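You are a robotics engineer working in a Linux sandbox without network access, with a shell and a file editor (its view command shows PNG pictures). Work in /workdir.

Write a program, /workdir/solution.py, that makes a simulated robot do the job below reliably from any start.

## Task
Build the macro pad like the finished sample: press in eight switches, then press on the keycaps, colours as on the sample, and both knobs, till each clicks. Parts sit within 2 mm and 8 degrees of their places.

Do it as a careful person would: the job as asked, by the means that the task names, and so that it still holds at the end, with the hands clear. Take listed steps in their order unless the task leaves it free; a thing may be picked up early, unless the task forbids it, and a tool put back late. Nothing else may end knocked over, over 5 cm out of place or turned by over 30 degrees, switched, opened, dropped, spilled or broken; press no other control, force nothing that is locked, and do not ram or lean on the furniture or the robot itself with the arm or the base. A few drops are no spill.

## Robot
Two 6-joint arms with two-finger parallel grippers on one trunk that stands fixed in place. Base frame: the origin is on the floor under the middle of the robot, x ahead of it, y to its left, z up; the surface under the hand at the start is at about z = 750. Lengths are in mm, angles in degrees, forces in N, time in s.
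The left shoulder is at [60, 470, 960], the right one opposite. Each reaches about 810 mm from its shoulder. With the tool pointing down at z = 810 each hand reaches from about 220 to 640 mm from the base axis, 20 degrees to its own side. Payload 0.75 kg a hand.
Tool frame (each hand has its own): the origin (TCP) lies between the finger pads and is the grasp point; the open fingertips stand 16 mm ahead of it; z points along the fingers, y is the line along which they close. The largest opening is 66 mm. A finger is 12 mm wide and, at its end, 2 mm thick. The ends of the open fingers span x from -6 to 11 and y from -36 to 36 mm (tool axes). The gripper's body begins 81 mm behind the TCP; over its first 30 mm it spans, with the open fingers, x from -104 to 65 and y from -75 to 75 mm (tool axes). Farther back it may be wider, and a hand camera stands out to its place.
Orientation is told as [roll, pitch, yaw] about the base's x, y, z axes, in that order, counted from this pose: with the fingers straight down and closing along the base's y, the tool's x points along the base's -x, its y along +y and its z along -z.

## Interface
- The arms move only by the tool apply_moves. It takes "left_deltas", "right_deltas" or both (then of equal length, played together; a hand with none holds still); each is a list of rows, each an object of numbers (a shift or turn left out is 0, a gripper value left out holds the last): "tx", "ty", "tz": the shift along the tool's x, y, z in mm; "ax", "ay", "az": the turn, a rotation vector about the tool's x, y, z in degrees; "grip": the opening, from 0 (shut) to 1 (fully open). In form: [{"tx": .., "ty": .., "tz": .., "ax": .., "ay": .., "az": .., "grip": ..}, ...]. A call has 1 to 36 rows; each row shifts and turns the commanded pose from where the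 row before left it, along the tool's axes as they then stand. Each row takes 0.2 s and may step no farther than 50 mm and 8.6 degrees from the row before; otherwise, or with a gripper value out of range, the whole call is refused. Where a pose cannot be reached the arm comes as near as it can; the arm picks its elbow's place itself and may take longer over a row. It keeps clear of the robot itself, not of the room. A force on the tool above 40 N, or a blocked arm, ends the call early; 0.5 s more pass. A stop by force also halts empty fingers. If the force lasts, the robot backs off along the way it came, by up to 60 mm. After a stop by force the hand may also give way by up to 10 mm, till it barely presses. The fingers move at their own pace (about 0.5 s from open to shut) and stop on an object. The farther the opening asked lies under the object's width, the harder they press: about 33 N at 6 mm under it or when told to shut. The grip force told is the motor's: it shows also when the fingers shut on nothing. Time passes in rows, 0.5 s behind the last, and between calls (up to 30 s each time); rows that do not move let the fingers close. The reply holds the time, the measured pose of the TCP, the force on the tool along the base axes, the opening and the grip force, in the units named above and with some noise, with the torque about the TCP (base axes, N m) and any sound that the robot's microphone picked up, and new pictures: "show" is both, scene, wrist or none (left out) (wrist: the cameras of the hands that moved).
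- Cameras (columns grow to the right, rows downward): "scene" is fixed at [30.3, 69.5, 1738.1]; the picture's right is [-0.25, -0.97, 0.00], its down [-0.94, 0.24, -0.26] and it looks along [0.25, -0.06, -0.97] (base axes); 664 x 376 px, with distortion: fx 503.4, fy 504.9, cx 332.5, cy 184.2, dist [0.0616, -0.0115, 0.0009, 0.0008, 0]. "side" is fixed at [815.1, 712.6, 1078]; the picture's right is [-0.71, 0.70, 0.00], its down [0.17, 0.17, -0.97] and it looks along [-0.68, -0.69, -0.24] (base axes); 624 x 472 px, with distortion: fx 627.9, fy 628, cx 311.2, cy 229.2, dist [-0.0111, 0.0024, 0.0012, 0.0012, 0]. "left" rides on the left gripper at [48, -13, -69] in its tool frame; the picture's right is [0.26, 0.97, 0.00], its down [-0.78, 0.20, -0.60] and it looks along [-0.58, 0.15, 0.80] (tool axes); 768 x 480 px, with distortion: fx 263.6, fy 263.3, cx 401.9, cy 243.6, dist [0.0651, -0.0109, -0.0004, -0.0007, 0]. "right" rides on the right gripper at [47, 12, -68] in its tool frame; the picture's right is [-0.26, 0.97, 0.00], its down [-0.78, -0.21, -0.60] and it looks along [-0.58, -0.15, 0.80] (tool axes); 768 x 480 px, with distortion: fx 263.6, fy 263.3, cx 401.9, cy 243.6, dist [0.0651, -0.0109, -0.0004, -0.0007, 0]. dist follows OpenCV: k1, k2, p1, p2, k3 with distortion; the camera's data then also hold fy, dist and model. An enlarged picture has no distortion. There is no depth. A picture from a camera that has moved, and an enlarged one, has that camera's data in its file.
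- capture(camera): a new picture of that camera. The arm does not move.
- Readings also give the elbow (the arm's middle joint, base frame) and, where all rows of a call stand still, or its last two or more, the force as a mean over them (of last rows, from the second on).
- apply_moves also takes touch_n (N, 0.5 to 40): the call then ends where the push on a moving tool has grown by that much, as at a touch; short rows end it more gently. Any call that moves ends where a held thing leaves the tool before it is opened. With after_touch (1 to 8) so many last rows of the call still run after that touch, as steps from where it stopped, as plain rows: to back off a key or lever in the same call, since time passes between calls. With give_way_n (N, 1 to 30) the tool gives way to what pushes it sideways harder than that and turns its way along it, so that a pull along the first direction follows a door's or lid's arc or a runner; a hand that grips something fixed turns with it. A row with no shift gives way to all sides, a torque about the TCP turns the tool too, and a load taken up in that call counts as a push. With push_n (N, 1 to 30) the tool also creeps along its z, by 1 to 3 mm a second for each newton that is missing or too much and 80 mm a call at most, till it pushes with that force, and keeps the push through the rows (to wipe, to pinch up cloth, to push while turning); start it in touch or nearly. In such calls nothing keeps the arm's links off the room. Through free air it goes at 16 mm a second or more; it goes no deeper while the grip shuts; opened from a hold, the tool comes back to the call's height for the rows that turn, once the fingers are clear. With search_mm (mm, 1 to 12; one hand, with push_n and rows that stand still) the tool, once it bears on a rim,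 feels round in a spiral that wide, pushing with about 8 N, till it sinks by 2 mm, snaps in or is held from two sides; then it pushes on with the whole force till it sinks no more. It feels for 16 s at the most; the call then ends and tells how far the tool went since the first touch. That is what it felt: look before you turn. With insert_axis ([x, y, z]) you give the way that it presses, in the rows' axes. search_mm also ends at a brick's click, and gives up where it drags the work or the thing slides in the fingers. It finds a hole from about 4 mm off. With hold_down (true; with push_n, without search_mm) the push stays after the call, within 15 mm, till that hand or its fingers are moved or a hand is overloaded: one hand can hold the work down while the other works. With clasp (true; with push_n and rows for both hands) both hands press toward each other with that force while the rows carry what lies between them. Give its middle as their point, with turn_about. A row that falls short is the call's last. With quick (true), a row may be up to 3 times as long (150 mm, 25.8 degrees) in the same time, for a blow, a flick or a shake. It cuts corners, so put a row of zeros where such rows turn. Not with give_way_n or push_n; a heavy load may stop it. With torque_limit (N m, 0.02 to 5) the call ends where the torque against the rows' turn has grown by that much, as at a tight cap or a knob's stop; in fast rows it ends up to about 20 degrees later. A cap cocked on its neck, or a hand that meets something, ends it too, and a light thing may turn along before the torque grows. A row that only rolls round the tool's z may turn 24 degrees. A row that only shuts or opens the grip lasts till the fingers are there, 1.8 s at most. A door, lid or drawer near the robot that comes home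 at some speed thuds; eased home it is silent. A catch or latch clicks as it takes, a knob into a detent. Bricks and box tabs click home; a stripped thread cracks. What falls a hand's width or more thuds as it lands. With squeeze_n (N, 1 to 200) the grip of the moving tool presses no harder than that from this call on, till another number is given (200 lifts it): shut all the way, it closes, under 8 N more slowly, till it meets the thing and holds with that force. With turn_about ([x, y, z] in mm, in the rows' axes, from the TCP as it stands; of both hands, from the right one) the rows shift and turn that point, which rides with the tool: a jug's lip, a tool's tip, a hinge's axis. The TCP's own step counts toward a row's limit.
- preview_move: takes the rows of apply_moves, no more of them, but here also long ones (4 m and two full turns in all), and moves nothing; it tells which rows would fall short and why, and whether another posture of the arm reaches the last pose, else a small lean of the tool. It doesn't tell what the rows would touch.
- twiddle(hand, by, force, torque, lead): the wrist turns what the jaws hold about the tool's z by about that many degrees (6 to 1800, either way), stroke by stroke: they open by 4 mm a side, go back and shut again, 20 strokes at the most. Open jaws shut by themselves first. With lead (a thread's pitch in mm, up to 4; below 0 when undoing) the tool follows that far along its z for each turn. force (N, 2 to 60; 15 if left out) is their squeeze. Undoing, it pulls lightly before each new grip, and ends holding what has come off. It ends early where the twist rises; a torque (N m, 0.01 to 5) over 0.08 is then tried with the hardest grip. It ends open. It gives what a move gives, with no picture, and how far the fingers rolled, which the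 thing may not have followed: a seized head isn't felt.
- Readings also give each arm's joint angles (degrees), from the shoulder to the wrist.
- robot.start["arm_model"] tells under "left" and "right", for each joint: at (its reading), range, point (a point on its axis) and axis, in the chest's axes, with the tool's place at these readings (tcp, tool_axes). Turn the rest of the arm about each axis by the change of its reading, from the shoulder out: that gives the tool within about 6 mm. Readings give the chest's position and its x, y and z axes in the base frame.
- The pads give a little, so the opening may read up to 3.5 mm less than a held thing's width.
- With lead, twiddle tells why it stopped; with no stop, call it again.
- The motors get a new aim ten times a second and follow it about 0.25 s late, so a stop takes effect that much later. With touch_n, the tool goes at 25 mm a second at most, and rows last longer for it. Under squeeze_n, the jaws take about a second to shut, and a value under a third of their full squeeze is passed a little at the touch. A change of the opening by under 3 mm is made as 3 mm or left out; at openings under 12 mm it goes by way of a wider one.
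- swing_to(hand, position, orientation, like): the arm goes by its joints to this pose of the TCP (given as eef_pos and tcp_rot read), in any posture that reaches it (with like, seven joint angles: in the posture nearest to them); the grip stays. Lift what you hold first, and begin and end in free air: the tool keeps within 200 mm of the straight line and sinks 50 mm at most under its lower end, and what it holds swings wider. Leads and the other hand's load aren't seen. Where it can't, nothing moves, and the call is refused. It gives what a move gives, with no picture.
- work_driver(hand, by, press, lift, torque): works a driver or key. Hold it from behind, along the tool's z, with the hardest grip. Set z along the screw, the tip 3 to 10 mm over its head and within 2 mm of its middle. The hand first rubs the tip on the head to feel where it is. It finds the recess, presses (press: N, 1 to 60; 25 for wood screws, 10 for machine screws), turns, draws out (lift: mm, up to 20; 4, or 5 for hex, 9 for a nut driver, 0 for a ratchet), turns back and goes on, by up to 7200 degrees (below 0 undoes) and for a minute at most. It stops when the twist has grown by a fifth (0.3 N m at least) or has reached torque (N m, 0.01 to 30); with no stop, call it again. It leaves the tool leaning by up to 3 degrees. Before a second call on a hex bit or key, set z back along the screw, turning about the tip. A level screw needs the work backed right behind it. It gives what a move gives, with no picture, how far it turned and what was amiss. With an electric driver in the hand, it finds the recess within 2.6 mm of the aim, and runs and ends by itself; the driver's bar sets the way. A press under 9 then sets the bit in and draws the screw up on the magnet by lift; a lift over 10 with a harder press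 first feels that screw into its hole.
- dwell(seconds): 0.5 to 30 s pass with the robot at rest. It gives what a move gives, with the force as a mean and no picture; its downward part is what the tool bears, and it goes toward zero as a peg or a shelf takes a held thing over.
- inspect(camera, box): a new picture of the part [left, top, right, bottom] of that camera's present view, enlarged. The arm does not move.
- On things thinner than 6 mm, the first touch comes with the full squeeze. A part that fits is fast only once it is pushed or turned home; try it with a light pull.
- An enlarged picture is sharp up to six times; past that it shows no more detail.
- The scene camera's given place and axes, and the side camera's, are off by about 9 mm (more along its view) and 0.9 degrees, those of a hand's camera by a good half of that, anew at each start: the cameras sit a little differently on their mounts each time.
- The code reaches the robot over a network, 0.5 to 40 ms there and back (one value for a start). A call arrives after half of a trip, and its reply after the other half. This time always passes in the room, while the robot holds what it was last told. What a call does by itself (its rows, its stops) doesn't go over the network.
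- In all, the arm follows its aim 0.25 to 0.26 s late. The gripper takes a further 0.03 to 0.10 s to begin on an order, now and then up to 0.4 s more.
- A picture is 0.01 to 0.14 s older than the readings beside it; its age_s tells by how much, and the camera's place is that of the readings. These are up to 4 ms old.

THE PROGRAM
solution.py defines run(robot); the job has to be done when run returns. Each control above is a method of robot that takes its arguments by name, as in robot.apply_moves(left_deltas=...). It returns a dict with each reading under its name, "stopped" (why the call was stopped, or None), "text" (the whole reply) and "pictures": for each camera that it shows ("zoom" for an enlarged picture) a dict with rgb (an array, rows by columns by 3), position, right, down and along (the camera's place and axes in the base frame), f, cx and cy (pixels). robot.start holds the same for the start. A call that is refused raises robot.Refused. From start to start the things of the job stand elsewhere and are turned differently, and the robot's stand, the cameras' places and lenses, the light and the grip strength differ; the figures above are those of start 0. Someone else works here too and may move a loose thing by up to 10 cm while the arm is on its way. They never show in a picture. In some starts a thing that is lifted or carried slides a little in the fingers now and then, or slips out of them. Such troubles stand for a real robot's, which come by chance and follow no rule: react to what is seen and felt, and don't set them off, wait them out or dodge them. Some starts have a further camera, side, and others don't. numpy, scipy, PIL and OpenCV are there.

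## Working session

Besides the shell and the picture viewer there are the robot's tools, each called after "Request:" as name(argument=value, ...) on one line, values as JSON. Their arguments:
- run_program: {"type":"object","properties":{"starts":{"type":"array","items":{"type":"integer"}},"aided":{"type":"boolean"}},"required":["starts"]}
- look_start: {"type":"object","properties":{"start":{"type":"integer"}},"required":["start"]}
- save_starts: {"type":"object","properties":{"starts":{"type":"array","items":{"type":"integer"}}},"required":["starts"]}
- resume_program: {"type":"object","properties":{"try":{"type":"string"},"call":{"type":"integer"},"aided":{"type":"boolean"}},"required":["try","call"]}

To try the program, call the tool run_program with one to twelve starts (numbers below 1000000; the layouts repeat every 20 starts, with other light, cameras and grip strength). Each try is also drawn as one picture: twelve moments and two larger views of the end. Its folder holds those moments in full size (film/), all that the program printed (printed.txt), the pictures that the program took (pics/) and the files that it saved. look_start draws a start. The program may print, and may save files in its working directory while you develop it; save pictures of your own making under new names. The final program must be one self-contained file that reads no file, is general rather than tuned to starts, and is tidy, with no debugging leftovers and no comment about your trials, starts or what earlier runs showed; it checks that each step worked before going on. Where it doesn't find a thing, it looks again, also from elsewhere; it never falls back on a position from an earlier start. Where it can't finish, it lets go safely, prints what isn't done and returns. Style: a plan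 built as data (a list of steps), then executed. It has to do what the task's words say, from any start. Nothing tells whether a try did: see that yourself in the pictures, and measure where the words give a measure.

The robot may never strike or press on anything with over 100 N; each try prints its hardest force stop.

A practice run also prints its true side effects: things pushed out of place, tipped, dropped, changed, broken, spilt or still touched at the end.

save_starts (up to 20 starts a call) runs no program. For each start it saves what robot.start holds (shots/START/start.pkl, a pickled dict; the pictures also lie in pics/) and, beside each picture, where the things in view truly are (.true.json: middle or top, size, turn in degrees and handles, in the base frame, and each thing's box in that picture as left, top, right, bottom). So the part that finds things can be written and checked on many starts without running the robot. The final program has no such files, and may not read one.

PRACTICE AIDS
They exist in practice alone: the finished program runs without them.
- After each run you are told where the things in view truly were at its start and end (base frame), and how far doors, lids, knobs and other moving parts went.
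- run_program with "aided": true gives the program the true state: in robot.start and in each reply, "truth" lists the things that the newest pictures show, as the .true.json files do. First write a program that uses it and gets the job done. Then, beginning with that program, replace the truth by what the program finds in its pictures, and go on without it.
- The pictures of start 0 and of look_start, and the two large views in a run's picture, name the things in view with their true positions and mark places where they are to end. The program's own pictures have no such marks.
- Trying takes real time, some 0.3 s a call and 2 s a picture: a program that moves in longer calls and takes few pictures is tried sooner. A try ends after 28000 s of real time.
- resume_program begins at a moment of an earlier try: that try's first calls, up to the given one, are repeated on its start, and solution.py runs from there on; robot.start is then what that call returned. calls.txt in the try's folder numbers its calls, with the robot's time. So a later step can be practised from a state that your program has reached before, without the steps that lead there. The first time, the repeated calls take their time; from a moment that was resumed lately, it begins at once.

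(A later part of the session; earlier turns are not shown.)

View /workdir/dev/o.png

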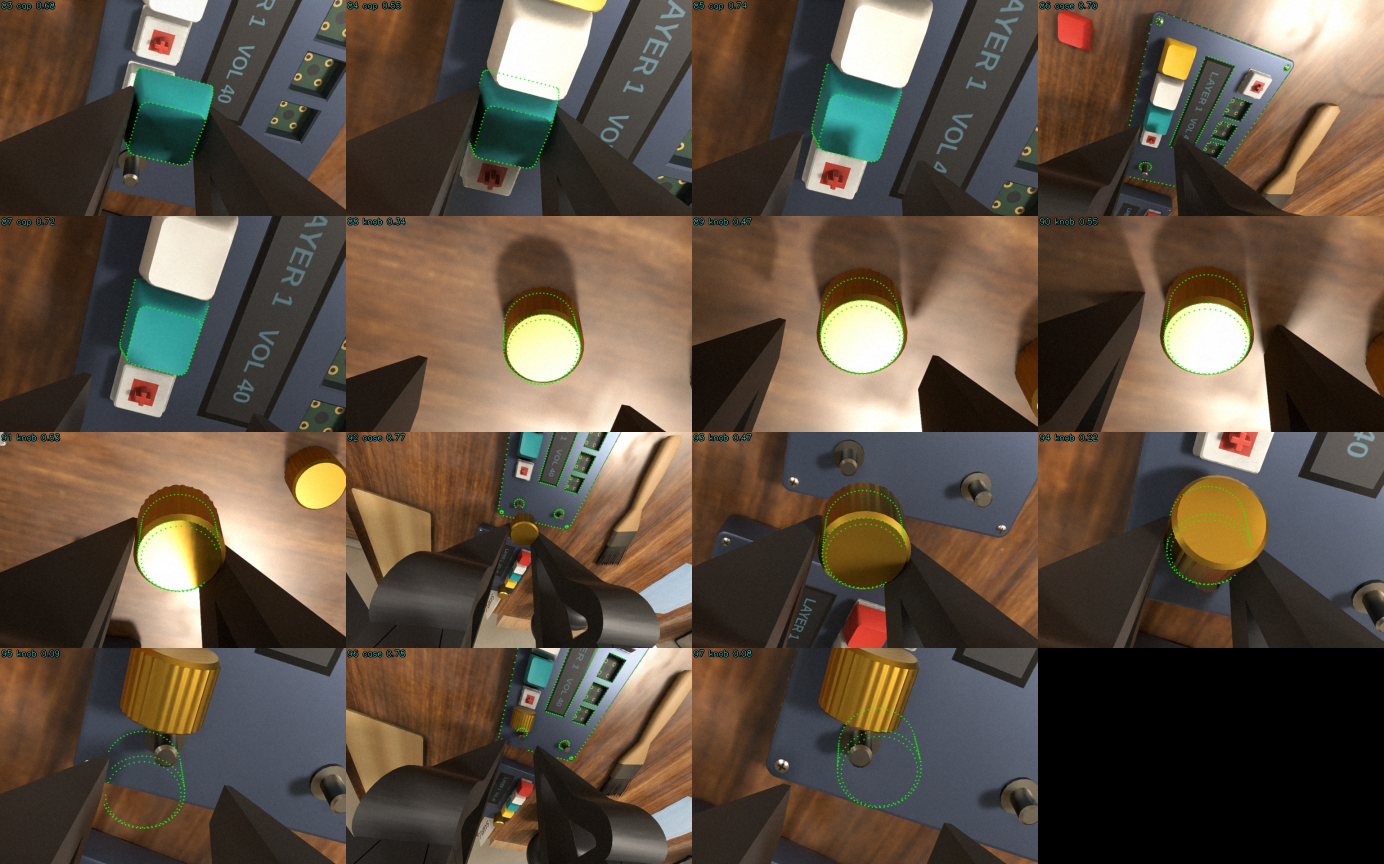

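```bash
cd /workdir; ls; ls src dev runs; wc -l src/*.py; cat src/10_base.py src/20_shapes.py
```

```text
dev
pics
runs
shots
solution.py
src
start0
dev:
a1.py
a2.py
build.py
calib.pkl
core.py
dbg.py
exp1.py
exp2.py
exp3.py
exp4.py
exp5.py
explib.py
fing.pkl
g1.py
g2.py
g3.py
g4.py
g5.py
g6.py
g7.py
ident.py
k1.py
k2.py
k3.py
lib0.py
m0.png
m12.png
m18.png
m6.png
mont.py
o.png
plot.py
r1.py
sm.py
summ.py
t1.py
t2.py
t3.py
t4.py
t5.py
t6.py

runs:
002_start0
003_start0
003_start1
003_start2
004_start0
005_start0
006_start0
006_start10
006_start7
007_start0
008_start0
009_start0
010_start0
011_start0
011_start7
012_start0
013_start0

src:
10_base.py
20_shapes.py
30_fit.py
40_chain.py
50_arm.py
   79 src/10_base.py
  131 src/20_shapes.py
  167 src/30_fit.py
  163 src/40_chain.py
  184 src/50_arm.py
  724 total
import itertools
from dataclasses import dataclass, field

import cv2
import numpy as np
from scipy.spatial import ConvexHull
from scipy.spatial.transform import Rotation

# ---------------------------------------------------------------- geometry

UP = np.array([0.0, 0.0, 1.0])
TOOL_DOWN = np.diag([-1.0, 1.0, -1.0])


def unit(v):
    v = np.asarray(v, float)
    return v / (np.linalg.norm(v, axis=-1, keepdims=True) + 1e-12)


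def rot(degrees):
    """Rotation matrix of a rotation vector."""
    return cv2.Rodrigues(np.radians(np.asarray(degrees, float)))[0]


def rotvec(R):
    return Rotation.from_matrix(R[:3, :3]).as_rotvec(degrees=True)


def rot_between(a, b):
    """The smallest rotation that takes direction a to direction b."""
    axis = np.cross(a, b)
    return rot(unit(axis) * np.degrees(np.arctan2(np.linalg.norm(axis), np.dot(a, b))))


def angle(a, b):
    return float(np.degrees(np.arccos(np.clip(unit(a) @ unit(b), -1, 1))))


def pose(p=(0, 0, 0), R=None):
    T = np.eye(4)
    T[:3, 3] = p
    if R is not None:
        T[:3, :3] = R
    return T


def flat_pose(p, yaw=0.0):
    return pose(p, rot([0, 0, yaw]))


def inv(T):
    return pose(-T[:3, :3].T @ T[:3, 3], T[:3, :3].T)


def apply(T, points):
    return np.asarray(points, float) @ T[:3, :3].T + T[:3, 3]


def shifted(T, d):
    return pose(T[:3, 3] + d, T[:3, :3])


def gap(A, B):
    """Shift (mm) and turn (degrees) that take pose A to pose B, in their common frame."""
    return np.r_[B[:3, 3] - A[:3, 3], rotvec(B[:3, :3] @ A[:3, :3].T)]


def moved(T, d):
    return pose(T[:3, 3] + d[:3], rot(d[3:]) @ T[:3, :3])


def yaw_of(T):
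    return float(np.degrees(np.arctan2(T[1, 0], T[0, 0])))


def norm(v):
    return float(np.linalg.norm(v))


# ---------------------------------------------------------------- shapes of the things (mm)

PLATE_HEIGHT = 18.0
CASE_HALF = np.array([64.0, 46.0])
KEYS = [np.array([-45.0 + 19.05 * i, y]) for y in (-27.0, 27.0) for i in range(4)]
SHAFTS = [np.array([45.0, y]) for y in (-24.0, 24.0)]
ANY, BRIGHT, DARK, RED, BLUE = range(5)  # how the inner side of an edge differs from the outer one


def ring(half, radius, z, centre=(0, 0), steps=5):
    """Corners of a rounded rectangle, anticlockwise."""
    t = np.radians(np.arange(4)[:, None] * 90 + np.linspace(0, 90, steps)).ravel()
    corner = np.repeat([[1, 1], [-1, 1], [-1, -1], [1, -1]], steps, 0) * (np.asarray(half) - radius)
    return np.c_[corner + radius * np.c_[np.cos(t), np.sin(t)] + centre, np.full(len(t), z)]


def circle(radius, z, centre=(0, 0), steps=32):
    t = np.arange(steps) * 2 * np.pi / steps
    return np.c_[radius * np.c_[np.cos(t), np.sin(t)] + centre, np.full(steps, z)]


def edges(loop, kind=ANY, step=1.0, margin=0.0):
    """Samples along a closed loop. Each row: point, tangent, kind of edge."""
    span = np.roll(loop, -1, 0) - loop
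    length = np.linalg.norm(span, axis=1)
    keep = length > 2 * margin + 0.25
    loop, span, length = loop[keep], span[keep], length[keep]
    count = np.maximum(1, np.round((length - 2 * margin) / step)).astype(int)
    side = np.repeat(np.arange(len(loop)), count)
    share = (np.arange(len(side)) - (np.cumsum(count) - count)[side] + 0.5) / count[side]
    tangent = unit(span)[side]
    along = margin + share * (length[side] - 2 * margin)
    return np.c_[loop[side] + tangent * along[:, None], tangent, np.full(len(side), kind)]


class Solid:
    """A convex body."""

    def __init__(self, *loops):
        self.corners = np.vstack(loops)
        self.planes = np.unique(ConvexHull(self.corners).equations.round(4), axis=0)

    def hides(self, points, eye, margin):
        """Which points have this body, grown by margin, between them and the eye."""
        depth = margin - self.planes[:, 3] - points @ self.planes[:, :3].T
        rate = (eye - points) @ self.planes[:, :3].T
        cut = depth / np.where(abs(rate) < 1e-9, 1e-9, rate)
        return np.where(rate < 0, cut, 0).max(1) < np.where(rate > 0, cut, 1).min(1)

    def outline(self, eye, step=1.0):
        """Edge samples along the silhouette, anticlockwise as seen from the eye."""
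        axes = rot_between(UP, unit(eye - self.corners.mean(0)))
        rays = (self.corners - eye) @ axes
        flat = (1000 * rays[:, :2] / -rays[:, 2:]).astype(np.float32)
        return edges(self.corners[cv2.convexHull(flat, returnPoints=False).ravel()], ANY, step)


@dataclass(eq=False)
class Shape:
    name: str
    solids: list  # the bodies that it is made of
    creases: np.ndarray  # edge samples that are fixed on it
    outlined: list = field(default_factory=list)  # the bodies whose silhouettes count as edges
    lowest: float = -np.inf  # edges below this z don't count

    def __post_init__(self):
        self.corners = np.vstack([s.corners for s in self.solids])
        self.height = self.corners[:, 2].max()
        self.centre = (self.corners.min(0) + self.corners.max(0)) / 2

    def hides(self, points, eye, margin):
        return np.any([s.hides(points, eye, margin) for s in self.solids], axis=0)

    def samples(self, eye):
        rows = np.vstack([self.creases] + [s.outline(eye) for s in self.outlined])
        rows = rows[rows[:, 2] > self.lowest]
        return rows[~self.hides(rows[:, :3], eye, -0.08)]


def make_switch():
    base = Solid(ring(6.9, 0.5, 0.0), ring(6.9, 0.5, 5.0))
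    flange = Solid(ring(7.8, 0.8, 5.0), ring(7.8, 0.8, 6.0))
    top = Solid(ring(7.35, 0.8, 6.0), ring(6.5, 1.0, 11.15), ring(6.08, 0.8, 11.58))
    bars = [Solid(ring(h, 0.1, 11.6, steps=2), ring(h, 0.1, 15.17, steps=2)) for h in ((2.0, 0.66), (0.66, 2.0))]
    creases = np.vstack([
        edges(ring(3.32, 0, 11.6), RED, 0.5, 0.4),
        edges(ring(6.08, 0.8, 11.58), BRIGHT, 1.2, 0.3),
        edges(ring(6.5, 1.0, 11.15), ANY, 1.2, 0.3),
        edges(ring(7.8, 0.8, 6.0), ANY, 1.0, 0.3),
        edges(ring(7.8, 0.8, 5.0), BRIGHT, 1.2, 0.3)])
    return Shape("switch", [base, flange, top] + bars, creases, bars)


def make_cap():
    body = Solid(ring(9.0, 1.08, 0.0), ring(8.82, 1.08, 2.47), ring(7.25, 1.95, 10.87))
    return Shape("cap", [body], edges(ring(7.25, 1.95, 10.87), ANY, 1.0), [body])


def make_knob():
    body = Solid(circle(9.5, 0.0), circle(10.0, 0.6), circle(10.0, 15.0), circle(9.04, 16.0))
    return Shape("knob", [body], np.vstack([edges(circle(9.04, 16.0, steps=48)), edges(circle(10.0, 15.0))]), [body])


def make_case():
    """Its origin is the middle of the plate's top; x points to the knobs' end."""
    body = Solid(ring(CASE_HALF, 4.0, -PLATE_HEIGHT), ring(CASE_HALF, 4.0, -0.8), ring(CASE_HALF - 0.8, 3.5, -0.01))
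    shafts = [Solid(circle(3.0, 0.0, c, 12), circle(3.0, 11.6, c, 12), circle(2.4, 12.0, c, 12)) for c in SHAFTS]
    creases = [edges(ring((35.0, 10.0), 0, 0.0, (-16.42, 0)), ANY, 2.0, 1.0),
               edges(ring(CASE_HALF - 0.3, 4.0, -0.35), BLUE, 4.0, 1.0)]
    creases += [edges(ring(7.75, 0, 0.0, c), DARK, 2.2, 1.0) for c in KEYS]
    creases += [edges(circle(5.5, 1.5, c, 16), ANY, 3.0) for c in SHAFTS]
    creases += [edges(circle(1.95, 0.05, (x, y), 8), ANY, 3.0) for x in (-59.55, 59.55) for y in (-41.5, 41.5)]
    return Shape("case", [body] + shafts, np.vstack(creases))


SWITCH, CAP, KNOB, CASE = make_switch(), make_cap(), make_knob(), make_case()


def finger(side, opening):
    """The last 14 mm of one finger, in the tool's frame."""
    tip = np.array([[7.85, 0, 16], [7.85, 1.53, 16], [-2.14, 1.53, 16], [-2.14, 0, 16]])
    slope = np.array([[0.15, 0.09, -1], [0.19, 0.46, -1], [-0.34, 0.46, -1], [-0.34, 0.09, -1]])
    return (np.vstack([tip, tip + 45 * slope]) + [0, opening / 2 - 0.09, 0]) * [1, side, 1]


def make_fingers(opening):
    """Both fingers, in the tool's frame. Only their ends have edges, as they bulge farther up."""
    bodies = [Solid(finger(side, opening)) for side in (-1, 1)]
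    return Shape("fingers", bodies, np.zeros((0, 7)), bodies, lowest=2.0)
```

```bash
cd /workdir; cat src/30_fit.py src/40_chain.py
```

```text
# ---------------------------------------------------------------- fitting shapes to pictures

CONTRAST = np.array([[0, 0, 0], [0.58, 0.58, 0.58], [-0.58, -0.58, -0.58], [0.82, -0.41, -0.41], [-0.71, 0, 0.71]])


class View:
    """An undistorted picture together with the believed pose of its camera."""

    def __init__(self, picture, camera):
        self.rgb = picture["rgb"]
        self.f = picture["f"]
        self.centre = np.array([picture["cx"], picture["cy"]])
        self.camera = camera
        self.soft = cv2.GaussianBlur(np.sqrt(self.rgb.astype(np.float32) + 6), (0, 0), 0.8)

    @property
    def eye(self):
        return self.camera[:3, 3]

    def project(self, points):
        p = apply(inv(self.camera), points)
        return p[..., :2] / np.maximum(p[..., 2:], 1.0) * self.f + self.centre

    def rays(self, pixels):
        flat = (np.asarray(pixels, float) - self.centre) / self.f
        return np.concatenate([flat, np.ones_like(flat[..., :1])], -1) @ self.camera[:3, :3].T

    def on_level(self, pixels, z):
        """Where the pixels' rays meet the height z."""
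        rays = self.rays(pixels)
        return self.eye + rays * (z - self.eye[2]) / np.minimum(rays[..., 2:], -1e-3)

    def inside(self, pixels, margin=2):
        size = np.array(self.rgb.shape[1::-1])
        return np.all((pixels > margin) & (pixels < size - 1 - margin), axis=-1)

    def scale(self, point):
        """Pixels per mm at a point."""
        return self.f / max(apply(inv(self.camera), point)[2], 1.0)

    def read(self, pixels, image=None):
        pixels = pixels.astype(np.float32)
        image = self.soft if image is None else image
        return cv2.remap(image, pixels[..., 0], pixels[..., 1], cv2.INTER_LINEAR, borderMode=cv2.BORDER_REPLICATE)

    def covered(self, points, blockers, margin=0.6):
        """Which points lie behind one of the (shape, pose) pairs."""
        hidden = np.zeros(len(points), bool)
        for shape, T in blockers:
            back = inv(T)
            hidden |= shape.hides(apply(back, points), apply(back, self.eye), margin)
        return hidden


class Edges:
    """The picture's edge strength across each visible edge sample of a shape at a pose."""

    def __init__(self, view, shape, T, reach, blockers=()):
        rows = shape.samples(apply(inv(T), view.eye))
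        self.total = len(rows)
        points = apply(T, rows[:, :3])
        pixels = view.project(points)
        keep = view.inside(pixels, 3) & ~view.covered(points, blockers)
        self.rows, self.points, self.pixels = rows[keep], points[keep], pixels[keep]
        self.view, self.reach = view, int(np.ceil(reach))
        if len(self.rows) < 8:
            raise Lost(f"too little of the {shape.name} is in view")
        tangent = unit(view.project(self.points + 0.1 * self.rows[:, 3:6] @ T[:3, :3].T) - self.pixels)
        self.normal = np.c_[-tangent[:, 1], tangent[:, 0]]
        across = np.arange(-self.reach - 2, self.reach + 3)
        line = self.pixels[:, None] + across[:, None] * self.normal[:, None]
        profile = sum(view.read(line + k * tangent[:, None]) for k in (-1.5, 0, 1.5)) / 3
        step = profile[:, :-2] - profile[:, 2:]
        kind = self.rows[:, 6].astype(int)
        signed = np.maximum(np.einsum("nsc,nc->ns", step, CONTRAST[kind]), 0)
        self.strength = np.where((kind == ANY)[:, None], np.linalg.norm(step, axis=2), signed)
        self.strength *= view.inside(line[:, 1:-1], 0)

    def jacobian(self, points, pivot):
        """Pixels across each edge per mm and per degree (about the pivot) of the shape's motion."""
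        axes = self.view.camera[:3, :3]
        p = (points - self.view.eye) @ axes
        pull = np.c_[self.normal, -(self.normal * p[:, :2]).sum(1) / p[:, 2]] * self.view.f / p[:, 2:]
        pull = pull @ axes.T
        return np.c_[pull, np.radians(np.cross(points - pivot, pull))]

    def peaks(self, count=4, floor=0.3):
        """Offsets and strengths of the strongest edges across each sample."""
        a, b, c = self.strength[:, :-2], self.strength[:, 1:-1], self.strength[:, 2:]
        height = np.where((b >= a) & (b > c) & (b > floor), b, 0)
        offset = np.arange(-self.reach, self.reach + 1) + 0.5 * (a - c) / np.minimum(a - 2 * b + c, -1e-6)
        best = np.argsort(-height, axis=1)[:, :count]
        return np.take_along_axis(offset, best, 1), np.take_along_axis(height, best, 1)

    def votes(self, offsets, blur):
        """How well edges are met if the samples move by these offsets (one row of them for each guess)."""
        place, height = self.peaks(6)
        grid = np.arange(-self.reach - 1, self.reach + 2)
        near = np.exp(-0.5 * ((grid[:, None] - place[:, None]) / blur) ** 2)
        merit = (near * (height / (height + 1.0))[:, None]).max(2)
        merit[:, [0, -1]] = 0
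        index = np.clip(np.rint(offsets).astype(int) + self.reach + 1, 0, len(grid) - 1)
        return merit[np.arange(len(merit)), index].mean(-1)


class Lost(Exception):
    """Something wasn't found where it was looked for."""


@dataclass
class Fit:
    pose: np.ndarray
    score: float  # share of the visible edge samples that lie on an edge of the picture
    count: int  # number of visible edge samples
    spread: np.ndarray  # covariance of shift and turn about the shape's centre


def information(shift, turn, axes=np.eye(3)):
    """Inverse covariance of a pose, from its standard deviations along the given axes."""
    result = np.zeros((6, 6))
    result[:3, :3] = axes @ np.diag(1 / (np.ones(3) * shift) ** 2) @ axes.T
    result[3:, 3:] = axes @ np.diag(1 / (np.ones(3) * turn) ** 2) @ axes.T
    return result


def refine(view, shape, T, prior, info, blockers=(), reaches=(6, 3, 2)):
    """Pull the shape onto the picture's edges, held near the prior pose by the information matrix."""
    middle = pose(shape.centre)
    for reach in reaches:
        seen = Edges(view, shape, T, reach + 1, blockers)
        place, height = seen.peaks()
        merit = height / (height + 0.7)
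        index = np.arange(len(place))
        for width in np.geomspace(0.7 * reach, max(0.3 * reach, 0.7), 4):
            points = apply(T, seen.rows[:, :3])
            miss = place - ((view.project(points) - seen.pixels) * seen.normal).sum(1)[:, None]
            weight = merit / (1 + (miss / width) ** 2) ** 2
            pick = weight.argmax(1)
            miss, weight = miss[index, pick], weight[index, pick]
            J = seen.jacobian(points, apply(T, shape.centre))
            noise = max(width, 0.8) ** 2
            H = J.T @ (J * weight[:, None]) / noise + info
            pull = J.T @ (weight * miss) / noise + info @ gap(T @ middle, prior @ middle)
            T = moved(T @ middle, np.linalg.solve(H, pull)) @ inv(middle)
    hit = (merit[index, pick] > 0) * np.exp(-0.5 * (miss / 0.8) ** 2) * np.sqrt(merit[index, pick])
    return Fit(T, float(hit.mean()), len(hit), np.linalg.inv(H))


def locate(view, shape, guess, info, blockers=(), reach=4.0, tries=3, prior=None):
    """Search up to reach mm around the guess, then refine the best few places."""
    pivot = apply(guess, shape.centre)
    scale = view.scale(pivot)
    span = max(reach * scale, 3.0)
    seen = Edges(view, shape, guess, 1.42 * span, blockers)
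    pitch = max(1.0, span / 14)
    steps = np.arange(-np.ceil(span / pitch), np.ceil(span / pitch) + 1) * pitch
    shifts = np.stack(np.meshgrid(steps, steps), -1)
    score = seen.votes(shifts @ seen.normal.T, max(1.5, pitch)).astype(np.float32)
    tops = np.argwhere(score == cv2.dilate(score, np.ones((3, 3))))
    tops = sorted(tops, key=lambda ij: -score[tuple(ij)])[:tries]
    fits = []
    for ij in tops:
        start = shifted(guess, view.camera[:3, :2] @ shifts[tuple(ij)] / scale)
        fits.append(refine(view, shape, start, guess if prior is None else prior, info, blockers))
    return max(fits, key=lambda fit: fit.score)


# ---------------------------------------------------------------- kinematics and calibration

JOINTS = [0, 1, 3, 4, 5, 6]  # the third of the seven angles that are read is no joint
# How far the readings may be off: joint zeros, the camera's mount (shift, turn), the arm's foot (shift, turn).
DOUBT = np.array([1.0, 0.5, 0.5, 3.0, 2.0, 3.0, 4.0, 4.0, 8.0, 0.4, 0.4, 0.4, 2.0, 2.0, 3.0, 0.3, 0.3, 0.3])
SIGHTING_NOISE = np.diag([0.25] * 3 + [0.12] * 3) ** 2


def square_up(axes):
    u, _, vt = np.linalg.svd(np.array(axes, float).T)
    return u @ vt


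def pose_from(position, orientation):
    return pose(position, Rotation.from_euler("xyz", orientation, degrees=True).as_matrix() @ TOOL_DOWN)


def tool_as_read(reply, side):
    return pose_from(reply[side + "_eef_pos"], reply[side + "_tcp_rot"])


def camera_as_read(picture):
    return pose(picture["position"], square_up([picture["right"], picture["down"], picture["along"]]))


def twists(axes, points, at):
    """Shift (mm) and turn (degrees) at a point for one degree about each of the given lines, as columns."""
    return np.c_[np.radians(np.cross(axes, at - points)), axes].T


def free_motions(T, at):
    """The same for the six motions of a frame."""
    return np.c_[np.r_[T[:3, :3], np.zeros((3, 3))], twists(T[:3, :3].T, T[:3, 3], at)]


def turn_covariance(R, spread):
    both = np.kron(np.eye(2), R)
    return both @ spread @ both.T


@dataclass(eq=False)
class Mark:
    """A thing that lies flat at a known height, which the calibration rests on."""
    pose: np.ndarray


@dataclass
class Sighting:
    q: np.ndarray
    pose: np.ndarray  # of the thing, in the camera's frame
    centre: np.ndarray  # the point that the spread is about, in the thing's frame
    spread: np.ndarray  # in the camera's axes
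    mark: Mark  # None for the hand's own fingers


class Chain:
    """An arm's kinematics, together with the errors of its readings as learnt from the hand's camera."""

    def __init__(self, start, side):
        model = start["arm_model"][side]
        chest = pose(start["chest position"], square_up(start["chest axes"]))
        self.at = np.array(model["at"])[JOINTS]
        self.range = np.array(model["range"])[JOINTS]
        self.points = apply(chest, np.array(model["point"])[JOINTS])
        self.axes = unit(np.array(model["axis"])[JOINTS]) @ chest[:3, :3].T
        self.tool_at = chest @ pose(model["tcp"], square_up(model["tool_axes"]))
        self.shoulder = self.points[1]
        self.mount = inv(tool_as_read(start, side)) @ camera_as_read(start["pictures"][side])
        self.errors = np.zeros(len(DOUBT))
        self.spread = np.diag(DOUBT ** 2)
        self.sightings = []

    def forward(self, q):
        """The tool's pose as it would be read, and the joints' axes and points."""
        R, shift = np.eye(3), np.zeros(3)
        axes, points = np.empty((6, 3)), np.empty((6, 3))
        for i in range(6):
            axes[i], points[i] = R @ self.axes[i], R @ self.points[i] + shift
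            R = R @ rot(self.axes[i] * (q[i] - self.at[i]))
            shift = points[i] - R @ self.points[i]
        return pose(shift, R) @ self.tool_at, axes, points

    def jacobian(self, q):
        T, axes, points = self.forward(q)
        return twists(axes, points, T[:3, 3])

    def backward(self, T, q):
        """The joint angles near q at which the tool would read T; None if there are none."""
        q = np.array(q, float)
        for _ in range(40):
            now, axes, points = self.forward(q)
            J = twists(axes, points, now[:3, 3])
            step = np.linalg.solve(J.T @ J + 1e-4 * np.eye(6), J.T @ gap(now, T))
            size = abs(step).max()
            q += step * min(1.0, 25 / (size + 1e-9))
            if size < 2e-3:
                return q if norm(gap(now, T)) < 0.1 else None
        return None

    @property
    def foot(self):
        return moved(pose(self.shoulder), self.errors[12:]) @ pose(-self.shoulder)

    @property
    def true_mount(self):
        return self.mount @ moved(pose(), self.errors[6:12])

    def tool(self, q):
        """Where the tool truly is at the angles q."""
        return self.foot @ self.forward(q + self.errors[:6])[0]

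    def camera(self, q):
        return self.tool(q) @ self.true_mount

    def angles_for(self, T, q):
        """The angles near q that truly bring the tool to T; None if it is out of reach."""
        q = self.backward(inv(self.foot) @ T, q + self.errors[:6])
        return None if q is None else q - self.errors[:6]

    def sensitivity(self, q, at):
        """How a point that is fixed to the camera moves with each of the errors."""
        T, axes, points = self.forward(q + self.errors[:6])
        return np.c_[twists(axes, points, at), free_motions(T @ self.true_mount, at),
                     free_motions(pose(self.shoulder), at)]

    def learn(self, q, view, shape, fit, mark):
        """Take in one more sighting of a mark or of the fingers, and adjust the errors and the marks to all."""
        back = inv(view.camera)
        spread = turn_covariance(back[:3, :3], fit.spread) + SIGHTING_NOISE
        self.sightings.append(Sighting(q, back @ fit.pose, shape.centre, spread, mark))
        if len(self.sightings) > 45:
            del self.sightings[12]
        for _ in range(3 if len(self.sightings) < 12 else 1):
            self.adjust()

    def adjust(self):
        marks = list(dict.fromkeys(s.mark for s in self.sightings if s.mark))
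        count = len(DOUBT)
        H = np.diag(np.r_[1 / DOUBT ** 2, np.full(3 * len(marks), 1e-6)])
        pull = -H[:, :count] @ self.errors
        for s in self.sightings:
            tool = self.tool(s.q)
            camera = tool @ self.true_mount
            seen = camera @ s.pose @ pose(s.centre)
            J = np.zeros((6, len(H)))
            J[:, :count] = self.sensitivity(s.q, seen[:3, 3])
            if s.mark:
                J[[0, 1, 5], count + 3 * marks.index(s.mark) + np.arange(3)] = -1
            else:
                J[:, :6] = J[:, 12:] = 0
            miss = gap(seen, (s.mark.pose if s.mark else tool) @ pose(s.centre))
            weight = np.linalg.inv(turn_covariance(camera[:3, :3], s.spread))
            if len(self.sightings) > 6:
                weight /= 1 + miss @ weight @ miss / 30
            H += J.T @ weight @ J
            pull += J.T @ weight @ miss
        step = np.linalg.solve(H, pull)
        self.errors += step[:count]
        self.spread = np.linalg.inv(H)[:count, :count]
        for mark, (x, y, yaw) in zip(marks, step[count:].reshape(-1, 3)):
            mark.pose = moved(mark.pose, np.array([x, y, 0, 0, 0, yaw]))
```

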